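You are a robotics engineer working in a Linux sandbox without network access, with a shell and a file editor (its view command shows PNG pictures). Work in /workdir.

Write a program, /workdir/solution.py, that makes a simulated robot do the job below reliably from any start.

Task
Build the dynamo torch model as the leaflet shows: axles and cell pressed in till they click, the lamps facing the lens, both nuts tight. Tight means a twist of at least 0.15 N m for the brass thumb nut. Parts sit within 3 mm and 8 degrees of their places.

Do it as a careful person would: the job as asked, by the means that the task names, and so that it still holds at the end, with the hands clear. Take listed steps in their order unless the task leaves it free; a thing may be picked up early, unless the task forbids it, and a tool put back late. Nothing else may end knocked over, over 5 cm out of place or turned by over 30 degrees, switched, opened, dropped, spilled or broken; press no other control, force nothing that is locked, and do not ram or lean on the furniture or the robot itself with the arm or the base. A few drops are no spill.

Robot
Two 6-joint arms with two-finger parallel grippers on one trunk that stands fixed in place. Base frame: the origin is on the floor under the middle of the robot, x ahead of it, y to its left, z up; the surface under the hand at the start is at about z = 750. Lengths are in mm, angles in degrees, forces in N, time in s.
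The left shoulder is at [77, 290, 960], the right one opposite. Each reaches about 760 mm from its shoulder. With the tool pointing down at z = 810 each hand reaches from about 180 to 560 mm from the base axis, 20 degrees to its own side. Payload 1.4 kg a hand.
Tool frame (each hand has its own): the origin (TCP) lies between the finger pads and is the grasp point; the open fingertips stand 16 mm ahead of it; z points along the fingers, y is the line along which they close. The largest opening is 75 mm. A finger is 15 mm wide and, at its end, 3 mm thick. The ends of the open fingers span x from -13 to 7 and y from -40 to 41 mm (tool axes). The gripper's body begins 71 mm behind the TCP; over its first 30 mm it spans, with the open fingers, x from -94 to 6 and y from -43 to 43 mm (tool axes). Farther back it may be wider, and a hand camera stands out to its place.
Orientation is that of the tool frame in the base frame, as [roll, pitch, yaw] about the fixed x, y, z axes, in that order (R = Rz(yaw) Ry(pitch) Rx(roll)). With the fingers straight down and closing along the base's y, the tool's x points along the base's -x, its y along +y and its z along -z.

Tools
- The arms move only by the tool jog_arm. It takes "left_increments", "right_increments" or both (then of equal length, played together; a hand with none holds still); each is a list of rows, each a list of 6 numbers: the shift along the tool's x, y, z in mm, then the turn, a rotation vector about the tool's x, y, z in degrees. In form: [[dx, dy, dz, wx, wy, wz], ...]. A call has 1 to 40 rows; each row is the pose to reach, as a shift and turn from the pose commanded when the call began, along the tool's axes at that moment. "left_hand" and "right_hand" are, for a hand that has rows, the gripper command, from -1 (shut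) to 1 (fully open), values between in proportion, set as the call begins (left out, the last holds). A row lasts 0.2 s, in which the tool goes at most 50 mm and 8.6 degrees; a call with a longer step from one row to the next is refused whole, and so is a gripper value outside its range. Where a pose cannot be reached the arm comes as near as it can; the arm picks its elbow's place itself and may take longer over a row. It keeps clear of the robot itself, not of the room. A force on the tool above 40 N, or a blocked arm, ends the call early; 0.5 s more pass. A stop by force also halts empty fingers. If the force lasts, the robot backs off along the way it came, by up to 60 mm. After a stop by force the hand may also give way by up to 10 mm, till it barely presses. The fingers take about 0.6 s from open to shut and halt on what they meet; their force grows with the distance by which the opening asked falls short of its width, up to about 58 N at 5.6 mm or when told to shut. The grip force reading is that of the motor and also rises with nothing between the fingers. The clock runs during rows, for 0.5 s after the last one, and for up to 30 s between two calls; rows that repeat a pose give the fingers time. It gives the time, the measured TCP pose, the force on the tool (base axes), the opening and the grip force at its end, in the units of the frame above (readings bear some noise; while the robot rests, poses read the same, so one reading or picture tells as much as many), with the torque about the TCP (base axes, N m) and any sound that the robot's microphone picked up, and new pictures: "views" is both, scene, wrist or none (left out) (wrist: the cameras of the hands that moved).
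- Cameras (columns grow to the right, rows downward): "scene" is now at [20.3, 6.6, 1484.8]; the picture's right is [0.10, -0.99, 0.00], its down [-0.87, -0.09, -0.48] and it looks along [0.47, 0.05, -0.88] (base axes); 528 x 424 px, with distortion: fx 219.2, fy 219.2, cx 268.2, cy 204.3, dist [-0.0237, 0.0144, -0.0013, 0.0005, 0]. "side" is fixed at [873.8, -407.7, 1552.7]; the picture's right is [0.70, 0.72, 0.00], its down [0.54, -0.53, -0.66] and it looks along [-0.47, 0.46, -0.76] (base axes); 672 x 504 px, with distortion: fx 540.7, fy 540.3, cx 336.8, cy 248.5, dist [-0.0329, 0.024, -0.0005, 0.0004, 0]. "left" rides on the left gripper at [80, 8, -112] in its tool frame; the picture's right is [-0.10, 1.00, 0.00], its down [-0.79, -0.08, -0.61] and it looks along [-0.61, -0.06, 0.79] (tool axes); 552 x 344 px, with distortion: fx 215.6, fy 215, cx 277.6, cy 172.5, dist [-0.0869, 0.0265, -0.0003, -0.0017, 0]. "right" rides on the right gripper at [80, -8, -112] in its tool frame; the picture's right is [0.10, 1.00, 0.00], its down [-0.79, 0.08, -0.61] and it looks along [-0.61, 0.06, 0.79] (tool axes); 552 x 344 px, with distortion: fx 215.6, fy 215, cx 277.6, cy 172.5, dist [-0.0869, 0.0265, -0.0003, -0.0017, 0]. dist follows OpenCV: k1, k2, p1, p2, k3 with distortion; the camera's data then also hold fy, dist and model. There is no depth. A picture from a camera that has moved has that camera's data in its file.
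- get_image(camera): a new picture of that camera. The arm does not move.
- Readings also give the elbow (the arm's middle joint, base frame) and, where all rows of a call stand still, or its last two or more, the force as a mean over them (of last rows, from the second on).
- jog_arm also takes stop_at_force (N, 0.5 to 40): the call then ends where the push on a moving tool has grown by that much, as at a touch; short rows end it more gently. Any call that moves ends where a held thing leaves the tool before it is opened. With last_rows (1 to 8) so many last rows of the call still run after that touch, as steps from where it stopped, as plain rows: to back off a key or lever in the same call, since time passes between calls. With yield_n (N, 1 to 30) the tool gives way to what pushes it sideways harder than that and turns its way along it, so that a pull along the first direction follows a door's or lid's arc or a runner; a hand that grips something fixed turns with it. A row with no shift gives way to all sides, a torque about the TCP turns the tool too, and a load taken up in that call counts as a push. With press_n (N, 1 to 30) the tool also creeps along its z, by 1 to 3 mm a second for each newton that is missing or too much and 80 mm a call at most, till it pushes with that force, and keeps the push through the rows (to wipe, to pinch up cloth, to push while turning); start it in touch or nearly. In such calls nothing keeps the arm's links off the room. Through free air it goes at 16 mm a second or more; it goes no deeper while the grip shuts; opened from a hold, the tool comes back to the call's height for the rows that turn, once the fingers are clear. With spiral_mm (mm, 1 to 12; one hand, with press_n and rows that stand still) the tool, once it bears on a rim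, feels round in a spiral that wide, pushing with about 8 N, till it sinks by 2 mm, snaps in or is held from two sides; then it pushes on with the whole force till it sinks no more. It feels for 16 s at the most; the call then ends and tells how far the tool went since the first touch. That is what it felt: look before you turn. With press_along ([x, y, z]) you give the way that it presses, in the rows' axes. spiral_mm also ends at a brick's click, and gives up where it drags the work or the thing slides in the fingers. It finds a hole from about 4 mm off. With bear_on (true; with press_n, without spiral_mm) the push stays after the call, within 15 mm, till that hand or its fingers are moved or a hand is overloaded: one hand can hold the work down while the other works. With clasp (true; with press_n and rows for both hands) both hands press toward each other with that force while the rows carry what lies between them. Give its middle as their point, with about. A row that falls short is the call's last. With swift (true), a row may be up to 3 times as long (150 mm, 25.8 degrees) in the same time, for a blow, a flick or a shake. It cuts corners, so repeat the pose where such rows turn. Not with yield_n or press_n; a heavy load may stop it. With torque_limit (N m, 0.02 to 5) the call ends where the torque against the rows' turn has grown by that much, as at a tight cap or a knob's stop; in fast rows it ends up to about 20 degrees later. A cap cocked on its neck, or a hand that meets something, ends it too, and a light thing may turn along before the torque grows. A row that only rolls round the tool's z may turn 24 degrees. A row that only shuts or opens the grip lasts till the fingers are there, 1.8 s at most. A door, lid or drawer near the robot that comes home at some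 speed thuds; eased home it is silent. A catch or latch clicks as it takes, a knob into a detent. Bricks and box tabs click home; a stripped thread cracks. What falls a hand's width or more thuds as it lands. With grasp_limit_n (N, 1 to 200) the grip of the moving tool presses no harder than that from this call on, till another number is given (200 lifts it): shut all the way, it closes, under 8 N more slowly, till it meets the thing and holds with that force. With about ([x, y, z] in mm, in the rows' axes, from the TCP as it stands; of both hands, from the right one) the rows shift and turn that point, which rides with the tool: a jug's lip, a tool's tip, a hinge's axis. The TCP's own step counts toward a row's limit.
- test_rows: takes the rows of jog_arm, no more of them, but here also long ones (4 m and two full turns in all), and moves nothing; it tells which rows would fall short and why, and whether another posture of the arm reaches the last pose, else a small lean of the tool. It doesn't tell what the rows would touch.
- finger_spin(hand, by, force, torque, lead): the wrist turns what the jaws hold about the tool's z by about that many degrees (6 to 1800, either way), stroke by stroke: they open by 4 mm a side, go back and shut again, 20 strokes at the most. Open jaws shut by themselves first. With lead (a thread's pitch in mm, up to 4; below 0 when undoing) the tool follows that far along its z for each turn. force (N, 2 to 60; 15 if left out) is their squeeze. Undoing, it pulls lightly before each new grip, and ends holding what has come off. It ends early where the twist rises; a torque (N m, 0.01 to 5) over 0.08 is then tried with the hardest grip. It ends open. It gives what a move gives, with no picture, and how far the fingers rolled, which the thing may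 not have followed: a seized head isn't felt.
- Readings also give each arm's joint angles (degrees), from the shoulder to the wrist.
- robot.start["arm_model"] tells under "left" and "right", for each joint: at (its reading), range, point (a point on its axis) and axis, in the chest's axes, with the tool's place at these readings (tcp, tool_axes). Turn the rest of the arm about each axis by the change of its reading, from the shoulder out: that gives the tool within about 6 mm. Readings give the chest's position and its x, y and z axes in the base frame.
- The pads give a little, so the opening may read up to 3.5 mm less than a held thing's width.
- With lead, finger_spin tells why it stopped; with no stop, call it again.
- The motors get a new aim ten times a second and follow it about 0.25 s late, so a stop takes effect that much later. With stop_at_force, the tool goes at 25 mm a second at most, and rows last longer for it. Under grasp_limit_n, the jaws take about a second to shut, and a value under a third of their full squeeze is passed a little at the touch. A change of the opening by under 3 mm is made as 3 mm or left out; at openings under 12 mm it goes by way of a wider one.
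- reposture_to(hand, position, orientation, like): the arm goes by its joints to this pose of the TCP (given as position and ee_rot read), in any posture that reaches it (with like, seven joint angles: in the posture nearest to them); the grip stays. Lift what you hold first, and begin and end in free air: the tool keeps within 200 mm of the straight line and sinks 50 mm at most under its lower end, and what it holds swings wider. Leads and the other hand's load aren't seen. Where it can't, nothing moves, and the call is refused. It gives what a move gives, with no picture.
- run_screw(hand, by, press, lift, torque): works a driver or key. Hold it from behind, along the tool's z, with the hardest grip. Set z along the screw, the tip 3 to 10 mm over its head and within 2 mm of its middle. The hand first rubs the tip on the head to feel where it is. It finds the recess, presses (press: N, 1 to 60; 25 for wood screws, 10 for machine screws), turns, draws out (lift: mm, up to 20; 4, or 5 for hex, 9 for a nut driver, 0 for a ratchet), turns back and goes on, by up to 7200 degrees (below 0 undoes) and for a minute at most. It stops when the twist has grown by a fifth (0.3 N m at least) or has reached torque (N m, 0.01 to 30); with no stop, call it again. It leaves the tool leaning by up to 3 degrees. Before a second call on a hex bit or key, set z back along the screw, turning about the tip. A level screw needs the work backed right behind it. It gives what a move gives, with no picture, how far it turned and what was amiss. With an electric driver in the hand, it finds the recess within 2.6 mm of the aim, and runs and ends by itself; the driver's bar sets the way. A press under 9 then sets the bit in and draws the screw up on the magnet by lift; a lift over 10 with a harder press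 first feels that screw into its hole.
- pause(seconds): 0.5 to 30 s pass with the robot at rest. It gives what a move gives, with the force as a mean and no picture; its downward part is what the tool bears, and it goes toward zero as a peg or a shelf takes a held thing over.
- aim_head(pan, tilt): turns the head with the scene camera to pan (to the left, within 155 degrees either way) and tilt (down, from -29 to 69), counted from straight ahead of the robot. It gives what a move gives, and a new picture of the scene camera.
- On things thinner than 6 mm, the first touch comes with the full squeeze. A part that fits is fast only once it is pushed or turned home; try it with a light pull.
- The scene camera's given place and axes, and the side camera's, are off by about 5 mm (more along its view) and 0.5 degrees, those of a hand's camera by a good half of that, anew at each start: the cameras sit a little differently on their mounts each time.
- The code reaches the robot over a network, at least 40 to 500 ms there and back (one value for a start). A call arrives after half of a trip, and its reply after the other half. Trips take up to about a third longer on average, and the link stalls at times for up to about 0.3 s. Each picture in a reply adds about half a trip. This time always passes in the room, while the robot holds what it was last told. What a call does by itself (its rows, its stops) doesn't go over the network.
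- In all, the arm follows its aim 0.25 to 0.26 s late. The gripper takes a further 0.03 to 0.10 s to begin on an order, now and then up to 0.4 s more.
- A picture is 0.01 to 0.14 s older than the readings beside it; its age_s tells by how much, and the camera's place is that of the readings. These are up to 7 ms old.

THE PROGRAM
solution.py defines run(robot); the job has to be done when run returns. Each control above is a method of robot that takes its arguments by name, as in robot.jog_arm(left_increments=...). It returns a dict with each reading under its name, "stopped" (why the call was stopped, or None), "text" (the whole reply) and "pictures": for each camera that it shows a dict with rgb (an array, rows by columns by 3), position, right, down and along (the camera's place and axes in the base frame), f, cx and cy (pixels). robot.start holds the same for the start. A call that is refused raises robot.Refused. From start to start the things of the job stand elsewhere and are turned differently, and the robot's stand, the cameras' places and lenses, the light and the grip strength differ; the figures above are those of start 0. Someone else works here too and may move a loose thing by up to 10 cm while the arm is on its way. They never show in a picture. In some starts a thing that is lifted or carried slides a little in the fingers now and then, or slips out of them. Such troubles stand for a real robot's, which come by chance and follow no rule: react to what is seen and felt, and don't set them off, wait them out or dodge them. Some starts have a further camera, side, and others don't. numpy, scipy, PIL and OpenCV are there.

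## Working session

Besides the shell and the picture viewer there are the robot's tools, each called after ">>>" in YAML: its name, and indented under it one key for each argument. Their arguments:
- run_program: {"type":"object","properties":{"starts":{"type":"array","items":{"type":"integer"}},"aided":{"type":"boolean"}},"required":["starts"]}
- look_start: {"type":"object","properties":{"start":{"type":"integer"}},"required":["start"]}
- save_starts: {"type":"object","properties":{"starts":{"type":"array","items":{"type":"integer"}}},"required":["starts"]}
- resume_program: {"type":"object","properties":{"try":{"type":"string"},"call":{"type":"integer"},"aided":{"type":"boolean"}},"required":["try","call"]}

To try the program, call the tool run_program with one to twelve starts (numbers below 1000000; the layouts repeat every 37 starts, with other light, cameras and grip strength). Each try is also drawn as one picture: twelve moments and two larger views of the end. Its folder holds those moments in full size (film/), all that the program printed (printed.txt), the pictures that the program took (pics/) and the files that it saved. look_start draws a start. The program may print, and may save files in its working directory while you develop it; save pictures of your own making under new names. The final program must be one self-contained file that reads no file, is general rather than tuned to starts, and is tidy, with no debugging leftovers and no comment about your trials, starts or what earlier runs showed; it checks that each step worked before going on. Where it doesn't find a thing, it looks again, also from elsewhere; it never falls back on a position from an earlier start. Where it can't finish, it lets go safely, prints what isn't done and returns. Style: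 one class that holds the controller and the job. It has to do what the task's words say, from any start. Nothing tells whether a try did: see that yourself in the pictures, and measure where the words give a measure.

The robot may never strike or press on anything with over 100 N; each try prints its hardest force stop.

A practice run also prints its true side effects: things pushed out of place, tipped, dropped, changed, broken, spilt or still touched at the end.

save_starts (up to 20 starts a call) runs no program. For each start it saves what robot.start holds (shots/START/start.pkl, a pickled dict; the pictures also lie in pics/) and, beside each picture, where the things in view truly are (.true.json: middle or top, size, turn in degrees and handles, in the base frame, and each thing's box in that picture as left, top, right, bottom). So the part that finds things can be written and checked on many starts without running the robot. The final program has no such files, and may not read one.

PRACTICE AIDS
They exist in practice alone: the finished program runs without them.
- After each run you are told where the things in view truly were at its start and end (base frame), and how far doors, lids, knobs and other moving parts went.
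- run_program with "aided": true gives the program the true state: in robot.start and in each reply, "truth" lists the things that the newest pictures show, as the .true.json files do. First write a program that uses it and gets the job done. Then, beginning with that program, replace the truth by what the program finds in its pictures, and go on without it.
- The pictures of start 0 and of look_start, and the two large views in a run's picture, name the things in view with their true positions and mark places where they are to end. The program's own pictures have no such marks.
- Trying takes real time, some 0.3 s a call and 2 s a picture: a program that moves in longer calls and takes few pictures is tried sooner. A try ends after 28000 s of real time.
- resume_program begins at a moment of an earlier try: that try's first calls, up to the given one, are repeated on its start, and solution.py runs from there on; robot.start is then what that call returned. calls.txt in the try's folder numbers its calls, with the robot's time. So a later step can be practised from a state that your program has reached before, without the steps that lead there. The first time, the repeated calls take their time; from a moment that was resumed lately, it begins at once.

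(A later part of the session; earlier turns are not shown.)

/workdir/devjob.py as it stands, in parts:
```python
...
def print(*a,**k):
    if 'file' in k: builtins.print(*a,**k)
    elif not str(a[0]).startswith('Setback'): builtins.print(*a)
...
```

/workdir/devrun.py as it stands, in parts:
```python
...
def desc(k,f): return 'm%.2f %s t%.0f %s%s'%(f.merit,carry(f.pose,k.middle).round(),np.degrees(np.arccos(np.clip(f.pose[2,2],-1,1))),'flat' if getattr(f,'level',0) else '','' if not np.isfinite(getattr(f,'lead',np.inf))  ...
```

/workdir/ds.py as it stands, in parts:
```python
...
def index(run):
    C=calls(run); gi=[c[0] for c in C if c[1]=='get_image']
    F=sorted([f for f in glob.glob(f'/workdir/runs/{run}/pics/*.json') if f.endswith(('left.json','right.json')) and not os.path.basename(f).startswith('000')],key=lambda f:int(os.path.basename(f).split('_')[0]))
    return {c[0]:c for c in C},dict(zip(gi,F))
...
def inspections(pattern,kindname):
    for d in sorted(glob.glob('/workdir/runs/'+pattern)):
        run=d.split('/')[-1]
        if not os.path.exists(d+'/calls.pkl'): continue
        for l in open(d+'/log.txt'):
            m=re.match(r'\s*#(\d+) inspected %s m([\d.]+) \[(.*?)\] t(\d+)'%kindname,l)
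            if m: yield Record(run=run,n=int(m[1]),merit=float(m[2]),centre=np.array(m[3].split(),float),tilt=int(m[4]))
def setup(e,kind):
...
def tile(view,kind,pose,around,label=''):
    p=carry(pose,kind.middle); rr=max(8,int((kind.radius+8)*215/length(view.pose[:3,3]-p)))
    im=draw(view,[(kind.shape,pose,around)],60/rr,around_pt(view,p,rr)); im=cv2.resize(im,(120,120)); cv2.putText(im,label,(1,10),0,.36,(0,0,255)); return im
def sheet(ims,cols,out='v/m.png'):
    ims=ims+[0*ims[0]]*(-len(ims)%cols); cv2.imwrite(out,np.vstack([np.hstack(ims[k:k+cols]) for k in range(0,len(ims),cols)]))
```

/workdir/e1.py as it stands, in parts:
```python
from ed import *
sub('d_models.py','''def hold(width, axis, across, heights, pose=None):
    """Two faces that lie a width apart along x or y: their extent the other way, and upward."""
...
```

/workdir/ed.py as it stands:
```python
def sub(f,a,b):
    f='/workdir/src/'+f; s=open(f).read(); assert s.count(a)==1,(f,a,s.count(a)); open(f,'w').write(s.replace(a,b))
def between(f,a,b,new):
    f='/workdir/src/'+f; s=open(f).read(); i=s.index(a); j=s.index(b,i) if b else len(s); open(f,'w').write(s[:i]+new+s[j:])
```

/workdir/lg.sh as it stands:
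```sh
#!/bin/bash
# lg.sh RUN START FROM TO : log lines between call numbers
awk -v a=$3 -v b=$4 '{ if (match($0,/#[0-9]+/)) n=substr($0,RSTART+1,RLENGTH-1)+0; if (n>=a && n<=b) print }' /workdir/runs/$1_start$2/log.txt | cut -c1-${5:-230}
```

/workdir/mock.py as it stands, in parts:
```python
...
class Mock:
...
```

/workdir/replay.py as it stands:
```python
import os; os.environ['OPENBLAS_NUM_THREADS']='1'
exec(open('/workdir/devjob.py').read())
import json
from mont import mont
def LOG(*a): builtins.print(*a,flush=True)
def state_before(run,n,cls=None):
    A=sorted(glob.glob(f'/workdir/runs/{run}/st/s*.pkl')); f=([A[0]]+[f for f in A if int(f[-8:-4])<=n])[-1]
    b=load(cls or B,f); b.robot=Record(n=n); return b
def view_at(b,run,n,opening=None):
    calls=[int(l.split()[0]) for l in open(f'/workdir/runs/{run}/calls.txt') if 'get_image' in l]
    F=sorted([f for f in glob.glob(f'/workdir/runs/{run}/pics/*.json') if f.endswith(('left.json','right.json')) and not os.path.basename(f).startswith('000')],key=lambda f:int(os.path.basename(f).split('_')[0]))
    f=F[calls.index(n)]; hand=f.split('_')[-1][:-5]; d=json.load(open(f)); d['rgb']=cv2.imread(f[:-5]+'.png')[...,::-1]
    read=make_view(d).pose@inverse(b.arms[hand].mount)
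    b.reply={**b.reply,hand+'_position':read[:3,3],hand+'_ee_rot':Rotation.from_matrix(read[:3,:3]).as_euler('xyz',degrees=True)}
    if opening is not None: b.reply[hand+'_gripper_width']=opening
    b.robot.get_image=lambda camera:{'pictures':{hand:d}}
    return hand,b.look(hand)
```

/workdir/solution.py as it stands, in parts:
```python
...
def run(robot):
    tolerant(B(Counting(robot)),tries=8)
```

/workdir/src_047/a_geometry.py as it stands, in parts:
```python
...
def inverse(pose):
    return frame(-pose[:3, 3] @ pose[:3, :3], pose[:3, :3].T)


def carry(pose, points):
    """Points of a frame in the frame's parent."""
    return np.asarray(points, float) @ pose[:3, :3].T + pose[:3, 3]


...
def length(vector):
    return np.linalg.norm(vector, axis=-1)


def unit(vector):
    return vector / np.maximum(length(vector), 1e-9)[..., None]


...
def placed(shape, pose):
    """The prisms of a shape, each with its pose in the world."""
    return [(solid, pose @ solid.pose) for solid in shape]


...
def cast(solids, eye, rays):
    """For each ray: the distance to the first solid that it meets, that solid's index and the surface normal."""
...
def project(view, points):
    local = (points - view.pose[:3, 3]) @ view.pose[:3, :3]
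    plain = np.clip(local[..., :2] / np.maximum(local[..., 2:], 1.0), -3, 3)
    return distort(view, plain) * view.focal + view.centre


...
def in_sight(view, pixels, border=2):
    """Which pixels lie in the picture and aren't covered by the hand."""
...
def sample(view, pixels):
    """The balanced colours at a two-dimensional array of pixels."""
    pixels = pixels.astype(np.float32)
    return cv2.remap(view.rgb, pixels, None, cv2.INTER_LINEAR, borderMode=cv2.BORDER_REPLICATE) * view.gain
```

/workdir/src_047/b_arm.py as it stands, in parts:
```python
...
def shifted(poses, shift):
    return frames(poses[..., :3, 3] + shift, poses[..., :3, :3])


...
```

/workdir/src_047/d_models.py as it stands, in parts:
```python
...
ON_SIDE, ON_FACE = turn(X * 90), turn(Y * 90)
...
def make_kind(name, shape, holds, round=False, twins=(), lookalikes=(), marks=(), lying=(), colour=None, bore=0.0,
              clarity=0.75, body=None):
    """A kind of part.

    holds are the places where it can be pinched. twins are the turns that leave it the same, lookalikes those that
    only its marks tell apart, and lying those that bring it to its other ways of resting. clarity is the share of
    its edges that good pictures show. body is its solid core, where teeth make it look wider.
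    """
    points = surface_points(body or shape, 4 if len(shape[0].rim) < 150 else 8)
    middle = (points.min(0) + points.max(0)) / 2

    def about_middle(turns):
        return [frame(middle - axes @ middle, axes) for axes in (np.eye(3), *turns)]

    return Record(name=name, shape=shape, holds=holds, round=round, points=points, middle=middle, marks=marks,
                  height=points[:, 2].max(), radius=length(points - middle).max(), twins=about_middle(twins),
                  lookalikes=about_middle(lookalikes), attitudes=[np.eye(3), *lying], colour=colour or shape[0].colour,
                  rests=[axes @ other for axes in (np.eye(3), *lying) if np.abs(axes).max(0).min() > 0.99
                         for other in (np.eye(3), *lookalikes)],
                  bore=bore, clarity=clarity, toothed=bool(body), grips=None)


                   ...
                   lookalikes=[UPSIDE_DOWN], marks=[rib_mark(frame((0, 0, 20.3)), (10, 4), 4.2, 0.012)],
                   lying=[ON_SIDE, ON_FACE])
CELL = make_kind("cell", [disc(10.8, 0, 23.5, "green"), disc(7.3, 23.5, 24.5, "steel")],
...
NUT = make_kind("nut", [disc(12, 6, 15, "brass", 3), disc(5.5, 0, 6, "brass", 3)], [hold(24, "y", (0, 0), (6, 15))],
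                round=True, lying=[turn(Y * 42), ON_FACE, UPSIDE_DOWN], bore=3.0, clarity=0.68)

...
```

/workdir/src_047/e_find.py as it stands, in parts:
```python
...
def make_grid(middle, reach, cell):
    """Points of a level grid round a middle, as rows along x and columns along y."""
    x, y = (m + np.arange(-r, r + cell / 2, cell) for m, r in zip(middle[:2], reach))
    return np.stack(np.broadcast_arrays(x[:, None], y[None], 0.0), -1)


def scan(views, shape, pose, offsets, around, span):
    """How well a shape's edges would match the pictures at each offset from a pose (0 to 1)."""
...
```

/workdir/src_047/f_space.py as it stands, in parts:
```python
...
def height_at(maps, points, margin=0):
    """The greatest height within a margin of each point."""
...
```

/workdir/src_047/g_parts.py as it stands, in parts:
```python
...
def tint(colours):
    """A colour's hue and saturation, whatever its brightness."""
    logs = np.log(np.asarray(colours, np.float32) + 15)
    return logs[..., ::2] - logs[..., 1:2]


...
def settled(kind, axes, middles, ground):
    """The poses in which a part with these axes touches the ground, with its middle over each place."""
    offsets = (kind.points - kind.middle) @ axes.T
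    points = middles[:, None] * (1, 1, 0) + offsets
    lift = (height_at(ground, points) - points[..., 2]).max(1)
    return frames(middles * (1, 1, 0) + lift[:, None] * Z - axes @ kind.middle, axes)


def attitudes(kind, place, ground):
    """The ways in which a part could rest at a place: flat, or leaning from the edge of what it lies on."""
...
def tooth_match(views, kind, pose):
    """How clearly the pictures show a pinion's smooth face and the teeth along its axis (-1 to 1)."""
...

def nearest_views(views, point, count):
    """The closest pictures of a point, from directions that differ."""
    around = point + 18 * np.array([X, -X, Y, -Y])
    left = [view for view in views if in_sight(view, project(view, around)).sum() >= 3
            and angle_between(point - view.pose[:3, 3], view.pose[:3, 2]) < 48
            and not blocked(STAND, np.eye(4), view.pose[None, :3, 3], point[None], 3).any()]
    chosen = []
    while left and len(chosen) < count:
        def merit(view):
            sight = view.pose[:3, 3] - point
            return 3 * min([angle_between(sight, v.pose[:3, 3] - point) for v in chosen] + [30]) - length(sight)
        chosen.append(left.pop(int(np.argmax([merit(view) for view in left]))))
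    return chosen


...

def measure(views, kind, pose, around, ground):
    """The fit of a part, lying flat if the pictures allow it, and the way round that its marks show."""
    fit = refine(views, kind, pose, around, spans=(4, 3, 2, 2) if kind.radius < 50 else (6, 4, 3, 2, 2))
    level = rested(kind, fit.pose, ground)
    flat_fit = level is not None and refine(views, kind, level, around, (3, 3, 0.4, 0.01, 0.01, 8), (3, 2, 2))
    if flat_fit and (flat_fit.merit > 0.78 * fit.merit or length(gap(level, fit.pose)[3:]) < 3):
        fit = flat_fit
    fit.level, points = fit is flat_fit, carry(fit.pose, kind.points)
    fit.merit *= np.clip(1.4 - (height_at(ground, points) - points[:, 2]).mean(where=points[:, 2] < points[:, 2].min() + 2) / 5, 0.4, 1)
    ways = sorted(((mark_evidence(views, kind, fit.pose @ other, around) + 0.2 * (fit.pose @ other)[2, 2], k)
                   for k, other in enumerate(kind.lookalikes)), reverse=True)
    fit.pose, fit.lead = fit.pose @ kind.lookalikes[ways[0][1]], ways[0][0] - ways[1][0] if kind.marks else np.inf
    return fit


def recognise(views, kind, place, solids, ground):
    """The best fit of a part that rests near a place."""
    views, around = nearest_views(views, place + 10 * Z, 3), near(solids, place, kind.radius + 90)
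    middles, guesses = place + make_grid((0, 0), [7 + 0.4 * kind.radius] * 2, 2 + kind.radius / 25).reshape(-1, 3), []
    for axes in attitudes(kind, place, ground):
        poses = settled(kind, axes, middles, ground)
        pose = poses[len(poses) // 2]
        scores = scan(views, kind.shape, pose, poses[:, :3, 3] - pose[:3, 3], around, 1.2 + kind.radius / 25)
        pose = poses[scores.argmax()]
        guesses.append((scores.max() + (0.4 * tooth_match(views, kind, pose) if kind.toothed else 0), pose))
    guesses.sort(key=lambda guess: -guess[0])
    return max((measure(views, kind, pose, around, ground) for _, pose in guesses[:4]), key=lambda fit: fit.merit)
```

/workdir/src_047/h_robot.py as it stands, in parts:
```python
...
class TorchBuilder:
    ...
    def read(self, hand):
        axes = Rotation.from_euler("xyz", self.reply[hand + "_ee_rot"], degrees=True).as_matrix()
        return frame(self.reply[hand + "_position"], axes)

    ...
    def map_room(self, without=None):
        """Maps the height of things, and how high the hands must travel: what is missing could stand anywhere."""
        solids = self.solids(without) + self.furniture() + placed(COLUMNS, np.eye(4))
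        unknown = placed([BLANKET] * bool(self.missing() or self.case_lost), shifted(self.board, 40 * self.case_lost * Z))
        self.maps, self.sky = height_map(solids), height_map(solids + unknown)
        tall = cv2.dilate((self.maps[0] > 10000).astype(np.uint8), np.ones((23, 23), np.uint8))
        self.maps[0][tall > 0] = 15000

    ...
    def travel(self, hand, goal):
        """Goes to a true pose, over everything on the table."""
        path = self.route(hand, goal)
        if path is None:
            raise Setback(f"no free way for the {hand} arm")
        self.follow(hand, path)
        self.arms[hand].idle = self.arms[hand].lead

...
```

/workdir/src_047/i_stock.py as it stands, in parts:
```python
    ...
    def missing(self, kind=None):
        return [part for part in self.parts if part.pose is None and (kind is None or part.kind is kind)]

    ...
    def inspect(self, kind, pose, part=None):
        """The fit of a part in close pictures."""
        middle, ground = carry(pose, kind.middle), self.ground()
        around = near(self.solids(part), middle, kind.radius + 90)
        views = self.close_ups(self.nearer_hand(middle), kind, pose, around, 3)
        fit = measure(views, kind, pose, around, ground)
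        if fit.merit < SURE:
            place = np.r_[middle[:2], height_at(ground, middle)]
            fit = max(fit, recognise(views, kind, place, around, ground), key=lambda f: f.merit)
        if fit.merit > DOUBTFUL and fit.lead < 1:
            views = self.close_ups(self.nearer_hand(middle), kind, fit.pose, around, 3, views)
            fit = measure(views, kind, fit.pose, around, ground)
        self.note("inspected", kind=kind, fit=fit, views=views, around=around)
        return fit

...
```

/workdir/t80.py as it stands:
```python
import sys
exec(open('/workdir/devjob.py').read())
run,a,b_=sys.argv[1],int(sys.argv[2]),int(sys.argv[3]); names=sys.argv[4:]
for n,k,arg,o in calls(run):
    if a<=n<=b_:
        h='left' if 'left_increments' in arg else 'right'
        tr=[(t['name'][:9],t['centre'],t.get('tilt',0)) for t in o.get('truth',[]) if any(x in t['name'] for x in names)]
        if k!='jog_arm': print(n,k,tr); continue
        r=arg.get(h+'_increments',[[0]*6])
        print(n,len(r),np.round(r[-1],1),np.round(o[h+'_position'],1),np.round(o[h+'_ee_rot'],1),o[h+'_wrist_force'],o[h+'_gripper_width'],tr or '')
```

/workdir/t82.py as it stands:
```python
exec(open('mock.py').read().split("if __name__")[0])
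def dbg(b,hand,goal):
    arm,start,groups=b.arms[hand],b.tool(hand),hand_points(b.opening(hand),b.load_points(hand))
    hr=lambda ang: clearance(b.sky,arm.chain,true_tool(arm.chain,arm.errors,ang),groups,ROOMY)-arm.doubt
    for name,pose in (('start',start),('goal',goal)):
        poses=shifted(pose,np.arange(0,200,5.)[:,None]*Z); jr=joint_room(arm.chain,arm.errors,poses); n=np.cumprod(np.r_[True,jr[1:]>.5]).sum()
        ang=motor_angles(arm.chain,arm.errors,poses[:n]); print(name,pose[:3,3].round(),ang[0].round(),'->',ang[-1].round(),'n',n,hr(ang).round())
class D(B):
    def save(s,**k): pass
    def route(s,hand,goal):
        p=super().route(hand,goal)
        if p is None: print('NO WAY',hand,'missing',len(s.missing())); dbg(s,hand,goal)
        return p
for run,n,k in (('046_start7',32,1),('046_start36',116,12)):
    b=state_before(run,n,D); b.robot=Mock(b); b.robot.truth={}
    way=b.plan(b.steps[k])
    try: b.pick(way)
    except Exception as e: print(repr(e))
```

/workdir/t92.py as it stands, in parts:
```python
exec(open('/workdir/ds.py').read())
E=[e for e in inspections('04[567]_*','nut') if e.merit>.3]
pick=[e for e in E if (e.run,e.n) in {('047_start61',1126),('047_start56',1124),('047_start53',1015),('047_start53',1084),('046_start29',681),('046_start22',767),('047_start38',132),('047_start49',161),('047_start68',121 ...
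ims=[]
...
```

View /workdir/v/m.png

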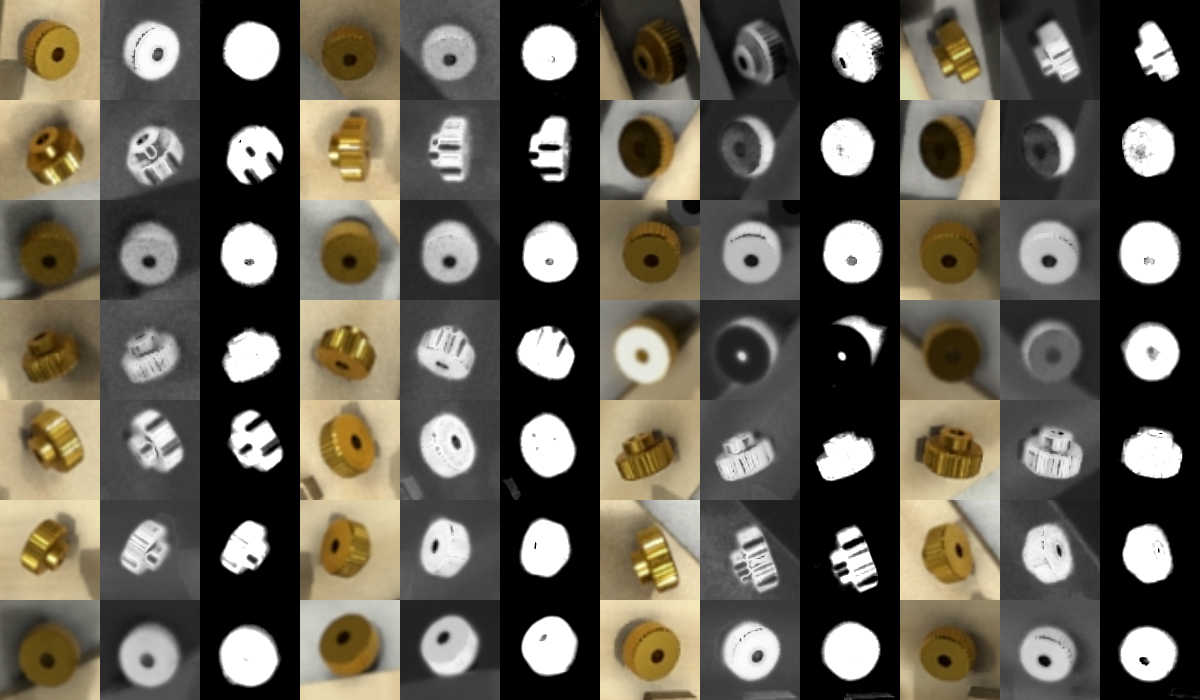

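```bash
cd /workdir && cat > e2.py <<'EOF'
from ed import *
sub('g_parts.py','''def nearest_views(''','''def patch_match(views, kind, pose, around):
    """How well a part's silhouette covers the patch of its colour in the pictures, and no more (0 to 1)."""
    def vividness(colours):
        wanted, board = tint(COLOURS[kind.colour]), tint(COLOURS["board"])
        return np.clip(np.nan_to_num(tint(colours) - board) @ (wanted - board) / length(wanted - board) ** 2 * 2.5 - 0.6, 0, 1)

    own, both, either = placed(kind.shape, pose), 0.0, 1e-6
    patch = kind.radius * make_grid((0, 0), (1.4, 1.4), 0.11).reshape(-1, 3)
    for view in views:
        solids = own + list(around) + view.solids
        eye, points = view.pose[:3, 3], carry(pose, kind.middle) + patch @ view.pose[:3, :3].T
        pixels, (reach, which, _) = project(view, points), cast(solids, eye, unit(points - eye))
        plain = vividness([COLOURS[solid.colour] for solid, _ in solids] + [COLOURS["table"]])[which] < 0.1
        inside, coloured = (which >= 0) & (which < len(own)), vividness(sample(view, pixels[None])[0])
        shown = in_sight(view, pixels) & (inside | plain & (reach > length(points - eye) - kind.radius))
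        both, either = both + coloured[shown & inside].sum(), either + np.maximum(coloured, inside)[shown].sum()
    return both / either


def nearest_views(''')
EOF
python e2.py && cat > t93.py <<'EOF'
exec(open('/workdir/ds.py').read())
E=[e for e in inspections('04[567]_*','nut') if e.merit>.3]
pick=[e for e in E if (e.run,e.n) in {('047_start61',1126),('047_start61',1166),('047_start56',1124),('047_start53',1015),('047_start53',1084),('046_start29',681),('046_start22',767),('046_start22',917),('047_start38',132),('047_start49',161),('047_start68',1210),('047_start43',142)}]
ims=[]; kind=NUT
for e in pick:
    b,views,around,ground,T=setup(e,NUT); place=np.r_[e.centre[:2],height_at(ground,e.centre)]; t=time.process_time()
    middles,G=place+make_grid((0,0),[7+0.4*kind.radius]*2,2+kind.radius/25).reshape(-1,3),[]
    for axes in attitudes(kind,place,ground):
        poses=settled(kind,axes,middles,ground); pose=poses[len(poses)//2]
        sc=scan(views,kind.shape,pose,poses[:,:3,3]-pose[:3,3],around,1.2+kind.radius/25); pose=poses[sc.argmax()]
        G.append((sc.max(),patch_match(views,kind,pose,around),pose))
    tl=lambda p:np.degrees(np.arccos(np.clip(p[2,2],-1,1)))
    print(e.run,e.n,'was',e.merit,e.tilt,len(G),'%.1fs'%(time.process_time()-t))
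    for key in (0,1):
        G.sort(key=lambda g:-g[key]); F=[measure(views,kind,g[2],around,ground) for g in G[:3]]
        print('    ',['s%.2f p%.2f t%.0f > m%.2f p%.2f t%.0f%s'%(g[0],g[1],tl(g[2]),f.merit,patch_match(views,kind,f.pose,around),tl(f.pose),'F'*f.level) for g,f in zip(G,F)])
    f=max(F,key=lambda f:patch_match(views,kind,f.pose,around)); ims+=[tile(v,kind,f.pose,around,'%s %d'%(e.run[-2:],e.n)) for v in views]
sheet(ims,9)
EOF
python t93.py
```

```text
046_start22 767 was 0.53 0 50 0.7s
     ['s0.50 p0.67 t0 > m0.52 p0.69 t0F', 's0.42 p0.60 t42 > m0.38 p0.63 t42F', 's0.42 p0.63 t42 > m0.29 p0.63 t42F']
     ['s0.50 p0.67 t0 > m0.52 p0.69 t0F', 's0.42 p0.63 t42 > m0.29 p0.63 t42F', 's0.28 p0.62 t42 > m0.30 p0.61 t42F']
046_start22 917 was 0.55 42 50 0.5s
     ['s0.59 p0.52 t42 > m0.47 p0.56 t42F', 's0.57 p0.54 t42 > m0.55 p0.56 t42F', 's0.57 p0.45 t42 > m0.43 p0.44 t42F']
     ['s0.42 p0.63 t90 > m0.48 p0.68 t90F', 's0.44 p0.61 t90 > m0.45 p0.62 t90F', 's0.50 p0.60 t90 > m0.46 p0.58 t90F']
046_start29 681 was 0.61 90 50 0.5s
     ['s0.51 p0.67 t90 > m0.63 p0.66 t90F', 's0.47 p0.45 t90 > m0.31 p0.39 t90F', 's0.46 p0.52 t42 > m0.45 p0.54 t42F']
     ['s0.36 p0.68 t90 > m0.48 p0.65 t90F', 's0.51 p0.67 t90 > m0.63 p0.66 t90F', 's0.29 p0.64 t90 > m0.43 p0.62 t90F']
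047_start38 132 was 0.6 52 102 1.1s
     ['s0.81 p0.77 t53 > m0.60 p0.76 t53', 's0.80 p0.67 t53 > m0.36 p0.65 t42F', 's0.78 p0.76 t42 > m0.58 p0.74 t38']
     ['s0.70 p0.82 t42 > m0.57 p0.79 t25', 's0.52 p0.80 t106 > m0.50 p0.81 t115', 's0.57 p0.80 t99 > m0.51 p0.79 t111']
047_start43 142 was 0.85 0 50 0.7s
     ['s0.57 p0.91 t0 > m0.86 p0.90 t0F', 's0.52 p0.75 t42 > m0.38 p0.81 t42F', 's0.52 p0.80 t42 > m0.51 p0.86 t42F']
     ['s0.57 p0.91 t0 > m0.86 p0.90 t0F', 's0.47 p0.83 t42 > m0.47 p0.87 t42F', 's0.46 p0.81 t42 > m0.46 p0.88 t25']
047_start49 161 was 0.51 22 102 1.2s
     ['s0.43 p0.50 t18 > m0.51 p0.54 t22', 's0.42 p0.42 t31 > m0.35 p0.51 t13', 's0.42 p0.33 t53 > m0.16 p0.35 t60']
     ['s0.40 p0.56 t146 > m0.25 p0.59 t155', 's0.36 p0.54 t162 > m0.21 p0.57 t161', 's0.30 p0.53 t90 > m0.14 p0.54 t90F']
047_start53 1015 was 0.62 42 50 0.6s
     ['s0.56 p0.67 t42 > m0.64 p0.69 t42F', 's0.55 p0.69 t42 > m0.52 p0.70 t42F', 's0.53 p0.67 t42 > m0.62 p0.69 t42F']
     ['s0.47 p0.82 t90 > m0.63 p0.81 t90F', 's0.35 p0.75 t90 > m0.51 p0.72 t90F', 's0.46 p0.71 t90 > m0.49 p0.78 t90F']
047_start53 1084 was 0.71 42 50 0.6s
     ['s0.69 p0.73 t42 > m0.68 p0.76 t42F', 's0.67 p0.76 t42 > m0.71 p0.76 t42F', 's0.64 p0.75 t42 > m0.58 p0.76 t42F']
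     ['s0.63 p0.79 t42 > m0.70 p0.76 t42F', 's0.42 p0.78 t90 > m0.59 p0.78 t90F', 's0.38 p0.77 t90 > m0.55 p0.76 t90F']
047_start56 1124 was 0.71 90 50 0.7s
     ['s0.66 p0.74 t42 > m0.53 p0.78 t42F', 's0.65 p0.70 t42 > m0.58 p0.65 t42F', 's0.62 p0.72 t42 > m0.51 p0.73 t42F']
     ['s0.52 p0.87 t90 > m0.71 p0.89 t90F', 's0.51 p0.85 t90 > m0.71 p0.89 t90F', 's0.45 p0.80 t90 > m0.71 p0.89 t90F']
047_start61 1126 was 0.65 42 102 1.2s
     ['s0.59 p0.65 t42 > m0.60 p0.68 t42F', 's0.59 p0.69 t42 > m0.65 p0.68 t42F', 's0.58 p0.67 t53 > m0.70 p0.70 t47']
     ['s0.38 p0.76 t90 > m0.52 p0.81 t90F', 's0.38 p0.70 t90 > m0.65 p0.73 t84', 's0.59 p0.69 t42 > m0.65 p0.68 t42F']
047_start61 1166 was 0.53 48 102 1.2s
     ['s0.52 p0.57 t42 > m0.47 p0.60 t42F', 's0.51 p0.53 t42 > m0.41 p0.47 t42F', 's0.50 p0.44 t42 > m0.54 p0.50 t42F']
     ['s0.44 p0.70 t108 > m0.45 p0.68 t90F', 's0.41 p0.70 t107 > m0.56 p0.66 t90F', 's0.42 p0.69 t60 > m0.44 p0.67 t61']
047_start68 1210 was 0.48 24 50 0.6s
     ['s0.52 p0.56 t42 > m0.36 p0.61 t42F', 's0.48 p0.61 t42 > m0.47 p0.61 t24', 's0.46 p0.53 t42 > m0.42 p0.57 t24']
     ['s0.48 p0.61 t42 > m0.47 p0.61 t24', 's0.39 p0.60 t0 > m0.49 p0.64 t13', 's0.42 p0.59 t42 > m0.46 p0.58 t23']
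```

View /workdir/v/m.png

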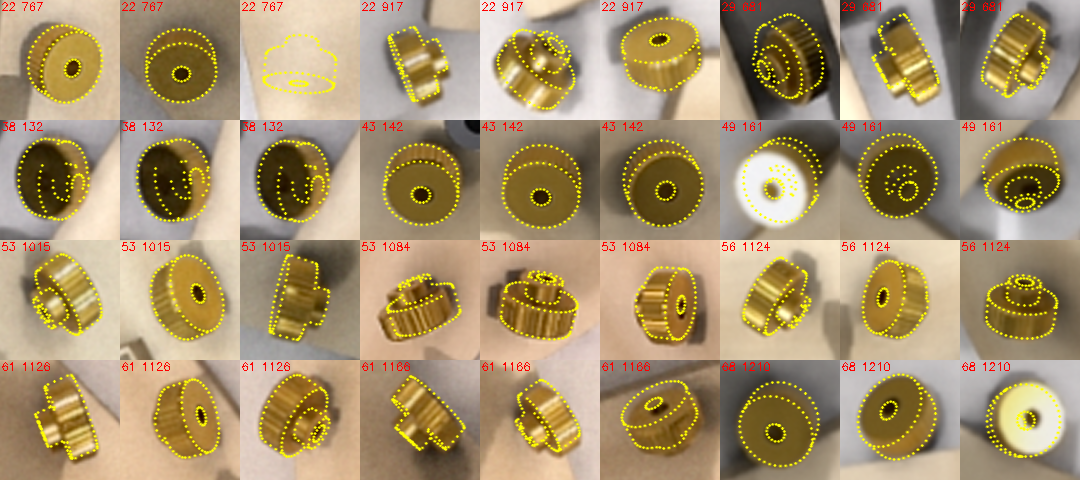

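```bash
cd /workdir && cat > t94.py <<'EOF'
exec(open('/workdir/ds.py').read())
run='047_start56'; C,F=index(run); ims=[]
for n in (1128,1136,1151):
    im=cv2.imread(F[n][:-5]+'.png'); ims.append(cv2.resize(im[100:300,180:380],None,fx=2,fy=2,interpolation=cv2.INTER_CUBIC))
cv2.imwrite('v/m.png',np.hstack(ims))
EOF
python t94.py; python t80.py 047_start56 1136 1150 | cut -c1-170; grep -h -B3 "pressed" runs/047_start*/log.txt | grep -A3 "ENGAGED" > /dev/null; for s in 38 40 43 46 48 49 51 53 56 61 68 69; do awk '/STEP 17/{p=1} p&&/peck|slid \[|PLAN.*SEAT|grip|verify/{print}' runs/047_start$s/log.txt | sed -E 's/.*PLAN nut (.).*pitch ([0-9]+ -> [0-9]+).*/\nPLAN \1 \2/; s/.*grip ([0-9.]+) n.*/g\1/; s/.*peck.*at \[ *[-0-9.]+ +[-0-9.]+ +([-0-9.]+).*/p\1/; s/.*slid \[ *([-0-9.]+) +([-0-9.]+) +([-0-9.]+).*/S(\1,\2,\3)/; s/.*verify m([0-9.]+) \[ *[-0-9.]+ +[-0-9.]+ +([-0-9.]+).*/v\1:\2/' | tr '\n' ' ' | sed 's/PLAN/\n  PLAN/g; s/^/'$s'/'; echo; done
```

```text
1136 get_image []
1137 2 [-2.5 -1.5  5.6  0.2  0.4  0.7] [419.6 -22.3 881.4] [176.3 -37.7 124. ] [0.0, -0.4, 0.1] 23.2 
1138 2 [-0.4 -1.1  2.1  0.1  0.2  0.2] [417.9 -22.6 878.4] [176.6 -37.7 123.7] [-0.7, 0.3, -0.7] 23.2 
1139 2 [-0.6  0.   2.1 -0.   0.2  0. ] [417.5 -21.5 877.8] [176.6 -38.3 123.5] [0.1, 0.4, -0.3] 23.2 
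1140 2 [-1.2 -0.1  1.6  0.1 -0.2 -0.1] [418.1 -21.5 875.4] [176.4 -37.9 123.7] [0.3, 0.5, 0.8] 23.2 
1141 2 [-0.7 -0.5  2.   0.2  0.  -0. ] [417.1 -21.5 872.9] [176.5 -38.  123.6] [1.0, 0.1, -0.9] 23.2 
1142 2 [-0.9  0.1  1.9  0.2 -0.  -0.1] [416.4 -21.2 869.9] [176.9 -38.2 123.4] [0.5, 0.7, -1.0] 23.2 
1143 2 [-1.4 -0.4  2.1 -0.  -0.1 -0.1] [416.5 -21.3 869.5] [176.8 -37.9 123.6] [-0.6, -0.7, 0.3] 23.2 
1144 2 [-7.8 -3.1  5.4  0.8 -1.4  0.2] [417.  -20.9 868.6] [176.6 -37.9 124.1] [2.5, 0.4, 2.7] 23.2 
1145 2 [-1.4  0.   2.  -0.1  0.   0.1] [416.9 -20.7 868.2] [176.7 -38.3 123.7] [0.4, -0.4, 3.2] 23.2 
1146 2 [-7.6 -2.9  5.6  0.8 -1.6  0.3] [416.7 -21.3 867.5] [176.8 -38.1 123.7] [0.2, -0.2, 4.7] 23.2 
1147 2 [-1.5 -0.3  1.9 -0.1 -0.1 -0. ] [417.1 -21.6 867.4] [176.5 -38.1 123.8] [-1.0, -1.6, 5.2] 23.2 
1148 3 [ 12.3   7.2 -18.1  -1.7   3.5  -0.1] [419.1 -23.2 870.5] [176.1 -38.6 123.8] [-0.9, 0.2, 0.0] 23.2 
1149 1 [0. 0. 0. 0. 0. 0.] [419.9 -23.6 868.8] [176.5 -38.7 123.7] [-0.7, 0.5, 0.0] 32.0 
1150 6 [ 27.6   1.9 -35.3   0.    0.    0. ] [419.7 -24.9 908.2] [177.  -38.8 123.1] [1.2, 0.7, 0.1] 32.0 
38 
  PLAN l 0 -> 0 g0.76 p-3.9 S(0.5,0.7,-0.6) v1.41:0.1 v1.38:-0.4 g0.43  
  PLAN l 0 -> 0 g0.78 p-3.3 S(-0.1,0.,-0.6) v1.28:0.3 v1.29:-0. 
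40g0.68  
  PLAN l 0 -> 0 g0.73 p-3.1 S(0.3,0.3,-0.4) v1.28:0.3 v1.35:-0.1  
  PLAN r 0 -> 0  
  PLAN r 0 -> 0 g0.30 p-6. S(-1.4,0.9,0.2) v0.71:-0.3 v1.26:-0.5 
43 
  PLAN r 0 -> 0 g0.44 p-4.2 S(0.5,0.5,1.1) v1.36:2.1 v0.85:0.1 g0.67  
  PLAN r 8 -> 8 g0.84 p-5.1 S(-0.2,-0.6,-0.1) v1.37:0.3 
46 
  PLAN r 30 -> 30  
  PLAN l 30 -> 30  
  PLAN r 30 -> 30 g0.43 p-5.2 S(-1.1,-0.,1.2) v0.39:2.1 v1.02:0.5 v1.40:-0.5  
  PLAN r 0 -> 0  
  PLAN l 0 -> 180  
  PLAN l 0 -> 180 g0.30 g0.39 g0.72  
  PLAN r 45 -> 45 g0.65 p-1.7 p-6.1 S(0.2,-0.8,0.2) v0.36:2. v1.15:0.4 v0.78:-0.7 
48g0.52  
  PLAN l 7 -> 7 g0.77 p-6.7 S(-1.7,1.,-1.) v1.37:0.8 v1.34:-0.3 g0.45  
  PLAN l 7 -> 7 g0.76 p-3.1 S(0.3,0.6,0.2) v1.24:0.8 v1.21:-0.4 
49g0.51  
  PLAN l 0 -> 0 g0.63 p-0.7 p-5.2 S(0.6,-1.2,0.3) v1.35:1.6 v1.27:-0.3 g0.74  
  PLAN r 15 -> 15 g0.77 p-4.1 S(-0.6,0.2,0.9) v0.85:-0.4 v1.17:-0.5 
51g0.31  
  PLAN l 0 -> 0 g0.71 p-3.4 S(0.7,-0.2,-0.) v1.33:-0.1 v1.39:-0.4 g0.75  
  PLAN l 0 -> 0 g0.63 p-2.3 p-4. S(0.8,1.,0.5) v1.16:0.1 v1.08:-0.3 
53g0.36 g0.38 g0.37  
  PLAN l 35 -> 7 g0.38 p1.9 p0.2 p0. p-0.2 g0.38 p-3.6 S(-11.5,3.7,-6.8) p-3.3 S(-11.2,1.9,-7.2) p-3.5 S(-11.8,2.,-7.2) p-3.1 S(-11.3,3.6,-7.4) g0.42  
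  PLAN l 0 -> 0 g0.49 p-5.4 S(-0.,-1.6,0.8) v0.83:1.3 v1.31:-0.5 g0.44  
  PLAN l 0 -> 0 g0.74 p-3.1 S(0.4,0.9,0.4) v1.29:0.9 v1.40:0.1 
56g0.15  
  PLAN l 7 -> 7 g0.87 p0.9 p-3.8 S(1.1,-0.2,0.3) v1.25:1.7 v1.36:0.1 g0.55  
  PLAN r 52 -> 37 g0.32 p-3.2 S(-0.7,0.1,0.8) v0.16:0.4 v0.09:1. 
61g0.67  
  PLAN l 0 -> 0 g0.64 p-6.2 S(-0.1,0.7,0.1) v1.34:0.1 v1.38:-0.  
  PLAN r 19 -> 23  
  PLAN r 27 -> 15  
  PLAN r 26 -> 22 g0.34 p-3.6 S(3.4,-2.1,-2.2) v0.49:0.1 v0.35:-0.5 
68 
  PLAN r 0 -> 0 g0.62 p-5.5 S(-0.3,0.,0.5) v1.23:-1. v1.14:0.5 g0.20  
  PLAN l 0 -> 0 g0.50 p-3.1 S(0.2,0.4,-0.4) v1.26:0.1 v1.31:-0.4 
69g0.47  
  PLAN l 15 -> 15 g0.78 p-4.8 S(0.7,-2.5,-1.6) v0.56:2.4 v1.31:-0.  
  PLAN r 4 -> 0 g0.69 p-2.7 S(-0.2,0.6,3.9) p-1.5 p-0.2 p-0.5 g0.62 p5.8 p-0.7 p0.6 p0.3 g0.67  
  PLAN r 8 -> 7 g0.86 p0.8 p-1.3 p-0.9 p0.1 g0.79 p-3. S(1.1,-1.,0.6) v1.29:1.7 v1.30:-0.5 
```

View /workdir/v/m.png

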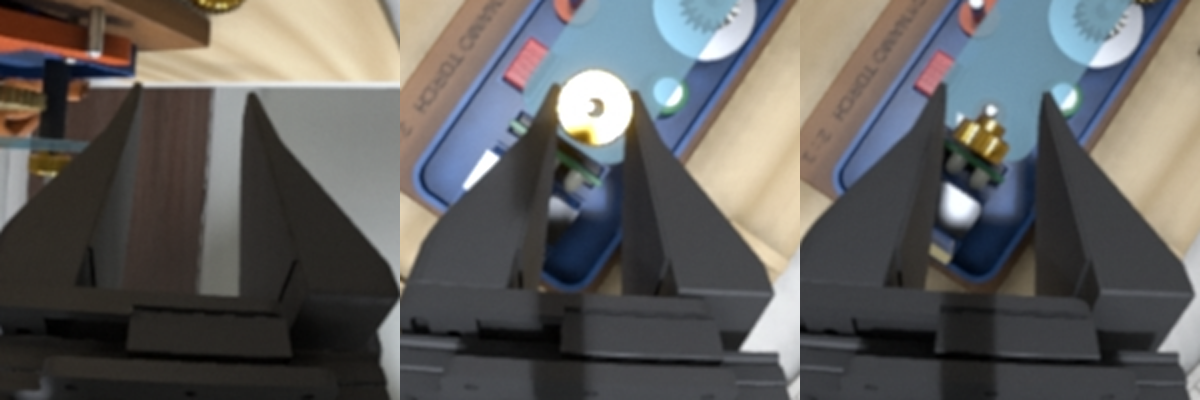

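```bash
cd /workdir && cat > e3.py <<'EOF'
from ed import *
sub('g_parts.py','''def measure(views, kind, pose, around, ground):
    """The fit of a part, lying flat if the pictures allow it, and the way round that its marks show."""
''','''def measure(views, kind, pose, around, ground):
    """The fit of a part, lying flat if the pictures allow it, and the way round that its marks show.

    Its rank tells it from other fits to the same pictures.
    """
''')
sub('g_parts.py','''    fit.merit *= np.clip(1.4 - (height_at(ground, points) - points[:, 2]).mean(where=points[:, 2] < points[:, 2].min() + 2) / 5, 0.4, 1)
''','''    sunk = (height_at(ground, points) - points[:, 2]).mean(where=points[:, 2] < points[:, 2].min() + 2)
    fit.merit *= np.clip(1.4 - sunk / 5, 0.4, 1)
    fit.rank = fit.merit + (3 * patch_match(views, kind, fit.pose, around) if kind.stubby else 0)
''')
sub('g_parts.py','''        guesses.append((scores.max() + (0.4 * tooth_match(views, kind, pose) if kind.toothed else 0), pose))
''','''        guesses.append((scores.max() + (0.4 * tooth_match(views, kind, pose) if kind.toothed else 0)
                        + (4 * patch_match(views, kind, pose, around) if kind.stubby else 0), pose))
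''')
sub('g_parts.py','''guesses[:4]), key=lambda fit: fit.merit)''','''guesses[:4]), key=lambda fit: fit.rank)''')
sub('i_stock.py','''key=lambda f: f.merit)''','''key=lambda f: f.rank)''')
sub('d_models.py','''              clarity=0.75, body=None):
    """A kind''','''              clarity=0.75, body=None, stubby=False):
    """A kind''')
sub('d_models.py','''body is its solid core, where teeth make it look wider.
''','''body is its solid core, where teeth make it look wider. A stubby part has
    much the same edges however it lies.
''')
sub('d_models.py','toothed=bool(body), grips=None','toothed=bool(body), stubby=stubby, grips=None')
sub('d_models.py','bore=3.0, clarity=0.68)','bore=3.0, clarity=0.68, stubby=True)')
sub('d_models.py','''                   lying=[ON_SIDE, ON_FACE])''','''                   lying=[ON_SIDE, ON_FACE], stubby=True)''')
EOF
python e3.py && cat > t95.py <<'EOF'
exec(open('/workdir/ds.py').read())
kind=KINDS[sys.argv[1]]; ims=[]
for e in inspections('04[567]_*',kind.name):
    if e.merit<.3: continue
    try: b,views,around,ground,T=setup(e,kind)
    except Exception as x: continue
    if max(length(v.pose[:3,3]-e.centre) for v in views)>400 or any(v.pose[2,2]>0 for v in views): continue
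    place=np.r_[e.centre[:2],height_at(ground,e.centre)]; out=[]
    for kind.stubby in (False,True):
        f=recognise(views,kind,place,around,ground); out.append(desc(kind,f))
    tilt=np.degrees(np.arccos(np.clip(f.pose[2,2],-1,1)))
    if T or abs(tilt-e.tilt)>10 or out[0]!=out[1]:
        print(e.run[2:].replace('_start','/'),e.n,'was',e.merit,e.tilt,'|',out[0] if out[0]!=out[1] else '=','|',out[1],'|',T and (T['centre'],T.get('tilt',0)) or '')
        if not T: ims+=[tile(v,kind,f.pose,around,'%s %d'%(e.run[-2:],e.n)) for v in views]
if ims: sheet(ims,12,'v/m.png' if kind is NUT else 'v/m2.png')
EOF
python t95.py switch > o1.txt 2>&1 & python t95.py nut > o2.txt 2>&1; wait; cat o1.txt o2.txt
```

```text
6/13 370 was 0.74 0 | m0.74 [243. -71. 771.] t0 flat lead 2.3 | m0.73 [243. -71. 771.] t0 flat lead 2.3 | ([246.0, -71.0, 770.0], 0)
6/17 598 was 0.75 0 | m0.75 [243. -13. 770.] t0 flat lead 3.4 | m0.74 [242. -14. 769.] t87  lead 0.5 | ([244.0, -16.0, 770.0], 0)
6/23 471 was 0.8 0 | = | m0.76 [579. -18. 769.] t0 flat lead 1.9 | ([567.0, -18.0, 770.0], 0)
6/5 506 was 0.75 0 | = | m0.75 [343. -57. 771.] t0 flat lead 2.9 | ([341.0, -57.0, 770.0], 0)
7/40 139 was 0.67 0 | = | m0.68 [236.  -9. 771.] t0 flat lead 2.4 | ([236.0, -9.0, 770.0], 0)
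7/43 666 was 0.69 0 | m0.69 [ 197. -185.  771.] t104  lead 0.9 | m0.69 [ 199. -186.  770.] t0 flat lead 3.3 | ([201.0, -186.0, 770.0], 0)
7/43 678 was 0.96 0 | = | m0.96 [ 199. -186.  770.] t0 flat lead 3.4 | ([201.0, -186.0, 770.0], 0)
7/49 143 was 0.85 86 | = | m0.87 [308. -48. 769.] t87  lead 1.2 | ([302.0, -53.0, 770.0], 0)
7/49 503 was 0.77 0 | = | m0.70 [309. -47. 770.] t0 flat lead 2.2 | ([302.0, -53.0, 770.0], 0)
7/51 137 was 0.65 0 | = | m0.64 [277. -25. 770.] t0 flat lead 2.1 | ([271.0, -26.0, 770.0], 0)
7/53 138 was 0.95 90 | = | m0.95 [212.  83. 757.] t90 flat lead 1.5 | ([217.0, 80.0, 757.0], 90)
7/53 608 was 1.23 90 | = | m1.23 [288. 487. 768.] t90 flat lead 1.6 | ([291.0, 482.0, 767.0], 90)
7/53 637 was 0.88 0 | = | m0.88 [421. 428. 770.] t0 flat lead 1.7 | ([423.0, 424.0, 770.0], 0)
7/56 564 was 0.78 0 | = | m0.78 [ 317. -288.  771.] t0 flat lead 3.4 | ([322.0, -296.0, 770.0], 0)
7/61 583 was 0.9 90 | = | m0.89 [430. 416. 767.] t90 flat lead 2.9 | ([433.0, 422.0, 767.0], 90)
7/61 651 was 0.7 96 | = | m0.90 [360. 427. 771.] t0 flat lead 1.4 | ([362.0, 433.0, 770.0], 0)
7/61 686 was 0.84 0 | = | m0.84 [399. 417. 771.] t0 flat lead 2.4 | ([401.0, 423.0, 770.0], 0)
7/69 133 was 0.86 0 | = | m0.86 [301. -77. 771.] t0 flat lead 3.4 | ([292.0, -72.0, 770.0], 0)
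6/22 917 was 0.55 42 | m0.55 [ 294. -345.  759.] t42 flat | m0.48 [ 296. -343.  762.] t90 flat | 
6/29 718 was 0.69 90 | m0.55 [472. 128. 772.] t90 flat | m0.60 [469. 129. 772.] t90 flat | 
6/29 748 was 0.7 90 | m0.59 [221. 450. 769.] t42 flat | m0.71 [222. 448. 772.] t90 flat | 
6/36 685 was 0.59 90 | m0.57 [346. 486. 769.] t42 flat | m0.59 [346. 486. 772.] t90 flat | 
7/38 132 was 0.6 52 | m0.62 [ 177. -194.  765.] t50  | m0.57 [ 176. -196.  760.] t25  | 
7/38 1558 was 0.62 5 | m0.76 [ 177. -195.  760.] t17  | m0.87 [ 177. -195.  760.] t19  | 
7/38 1688 was 0.85 0 | m0.87 [206.  -9. 768.] t0 flat | m0.85 [206.  -9. 768.] t0 flat | 
7/46 1284 was 0.65 90 | m0.58 [246. 159. 769.] t42 flat | m0.67 [246. 161. 772.] t90 flat | 
7/48 891 was 0.98 24 | m1.03 [ 471. -243.  761.] t25  | m0.99 [ 472. -243.  761.] t24  | 
7/49 161 was 0.51 22 | m0.51 [ 290. -132.  760.] t22  | m0.25 [ 289. -130.  763.] t155  | 
7/49 167 was 0.81 16 | m0.82 [ 292. -238.  759.] t15  | m0.81 [ 292. -239.  760.] t20  | 
7/49 873 was 0.77 21 | m0.76 [ 290. -133.  760.] t18  | m0.75 [ 290. -133.  760.] t20  | 
7/49 879 was 0.9 20 | m0.90 [ 292. -239.  760.] t23  | m0.90 [ 292. -238.  760.] t23  | 
7/51 945 was 0.89 19 | m0.91 [ 468. -296.  760.] t20  | m0.92 [ 469. -296.  760.] t20  | 
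7/53 145 was 0.65 36 | m0.54 [223. -87. 761.] t41  | m0.58 [227. -86. 762.] t90 flat | 
7/53 949 was 0.66 40 | m0.66 [223. -84. 761.] t40  | m0.66 [220. -86. 763.] t90 flat | 
7/53 955 was 0.79 18 | m0.77 [ 362. -195.  760.] t20  | m0.77 [ 362. -195.  759.] t12  | 
7/53 1003 was 0.51 42 | m0.52 [ 316. -158.  769.] t42 flat | m0.63 [ 318. -156.  773.] t90 flat | 
7/53 1015 was 0.62 42 | m0.64 [ 317. -154.  769.] t42 flat | m0.63 [ 317. -156.  773.] t90 flat | 
7/56 964 was 0.81 52 | m0.55 [ 225. -217.  762.] t151  | m0.79 [ 228. -218.  763.] t53  | 
7/56 1124 was 0.71 90 | m0.58 [279. 131. 769.] t42 flat | m0.71 [279. 131. 773.] t90 flat | 
7/61 950 was 0.66 0 | m0.65 [ 387. -310.  758.] t0 flat | m0.65 [ 389. -309.  758.] t17  | 
7/61 1126 was 0.65 42 | m0.70 [ 249. -231.  772.] t47  | m0.52 [ 251. -232.  773.] t90 flat | 
7/61 1146 was 0.72 42 | m0.72 [ 248. -233.  769.] t42 flat | m0.66 [ 251. -232.  775.] t98  | 
7/61 1166 was 0.53 48 | m0.54 [ 250. -219.  769.] t42 flat | m0.62 [ 245. -226.  775.] t75  | 
7/68 143 was 0.58 0 | m0.58 [ 313. -349.  758.] t0 flat | m0.56 [ 314. -347.  759.] t46  | 
7/68 1210 was 0.48 24 | m0.47 [ 535. -342.  759.] t24  | m0.49 [ 534. -342.  761.] t13  | 
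7/69 1564 was 0.82 4 | m0.64 [ 307. -290.  767.] t22  | m0.51 [ 306. -292.  769.] t42 flat | 
7/69 1594 was 0.89 0 | m0.90 [ 344. -149.  768.] t0 flat | m0.87 [ 344. -149.  768.] t0 flat | 
```

```bash
cd /workdir && cat > e4.py <<'EOF'
from ed import *
sub('g_parts.py','''    fit.rank = fit.merit + (3 * patch_match(views, kind, fit.pose, around) if kind.stubby else 0)
''','''    propped = not fit.level and np.ptp(height_at(ground, points)) < 1
    fit.rank = fit.merit + (3 * patch_match(views, kind, fit.pose, around) - 0.2 * propped if kind.stubby else 0)
''')
between('g_parts.py','''        guesses.append((scores.max() + (0.4''',None,'''        guesses.append((pose, scores.max() + (0.4 * tooth_match(views, kind, pose) if kind.toothed else 0),
                        4 * patch_match(views, kind, pose, around) if kind.stubby else 0))
    poses, edges, patches = map(np.array, zip(*guesses))
    best = np.union1d(np.argsort(-edges - patches)[:4], np.argsort(-edges)[:2])
    return max((measure(views, kind, pose, around, ground) for pose in poses[best]), key=lambda fit: fit.rank)
''')
EOF
python e4.py; python t95.py switch > o1.txt 2>&1 & python t95.py nut > o2.txt 2>&1; wait; grep -v "| = |" o1.txt; grep -E "49 161|69 1564|68 143|53 145|53 949|61 11|38 132|61 950" o2.txt; grep "49 143" o1.txt
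```

```text
6/17 598 was 0.75 0 | m0.75 [243. -13. 770.] t0 flat lead 3.4 | m0.74 [242. -14. 769.] t87  lead 0.5 | ([244.0, -16.0, 770.0], 0)
7/43 666 was 0.69 0 | m0.69 [ 197. -185.  771.] t104  lead 0.9 | m0.69 [ 199. -186.  770.] t0 flat lead 3.3 | ([201.0, -186.0, 770.0], 0)
7/38 132 was 0.6 52 | m0.62 [ 177. -194.  765.] t50  | m0.57 [ 176. -196.  760.] t25  | 
7/53 145 was 0.65 36 | m0.54 [223. -87. 761.] t41  | m0.58 [227. -86. 762.] t90 flat | 
7/53 949 was 0.66 40 | m0.66 [223. -84. 761.] t40  | m0.66 [220. -86. 763.] t90 flat | 
7/61 1126 was 0.65 42 | m0.70 [ 249. -231.  772.] t47  | m0.52 [ 251. -232.  773.] t90 flat | 
7/61 1146 was 0.72 42 | m0.72 [ 248. -233.  769.] t42 flat | m0.66 [ 251. -232.  775.] t98  | 
7/61 1166 was 0.53 48 | m0.54 [ 250. -219.  769.] t42 flat | m0.62 [ 245. -226.  775.] t75  | 
7/69 1564 was 0.82 4 | m0.64 [ 307. -290.  767.] t22  | m0.64 [ 305. -293.  768.] t0 flat | 
7/49 143 was 0.85 86 | = | m0.87 [308. -48. 769.] t87  lead 1.2 | ([302.0, -53.0, 770.0], 0)
```

```bash
cd /workdir && cat > t96.py <<'EOF'
exec(open('t82.py').read().split("for run,n,k in")[0])
b=state_before('047_start61',724,D); b.robot=Mock(b); b.robot.truth={}
part=b.arms['right'].part; way=part.way
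print(b.setbacks,part.kind.name,way.end[:3,3], len(b.missing()))
b.map_room()
try: b.travel('right',shifted(way.end@inverse(part.grip),20*Z))
except Exception as e: print(repr(e))
EOF
python t96.py 2>&1 | cut -c1-400; bash lg.sh 047 43 1205 1226 200 | tail -12
```

```text
0 cell [443.73  56.4  785.76] 0
NO WAY right missing 0
start [ 383. -223.  812.] [ 29.  29. 112.  42. 104. -73.] -> [ 29.  17.  83.  84. 104. -74.] n 40 [ 21.  26.  31.  36.  41.  46.  51.  56.  61.  66.  71.  76.  81.  86.  91.  96. 101. 106. 111. 116. 121. 126. 131. 136. 141. 146. 151. 156. 161. 166. 171. 176. 181.
 186. 191. 196. 201. 206. 211. 216.]
goal [445.  54. 834.] [34. 65. 40. 72. 74. 96.] -> [34. 66. 33. 79. 74. 96.] n 7 [ 9. 14. 19. 24. 29. 34. 39.]
   #1216 pressed [-1.5 -0.3 -2.5 -0.1  0.2 -0.1] (0.0, -0.7, 1211)
   #1220 verify m1.61 [ 0.   0.2  1.  -0.6  0.1 -0. ] [([300.0, 186.0, 806.0], 2)]
04:39 #1220 t1710 cpu135 STEP 14 sleeve try 0
#1220 PLAN sleeve right SEAT merit 6.5 w16 pitch 0 -> 0 tcp [-0.  0.  2.] from [ 243. -237.  808.] to [296. -77. 834.] cpu 1.0
#1222 SETBACK the right arm fell short
04:39 #1225 t1720 cpu136 STEP 14 sleeve try 1
```

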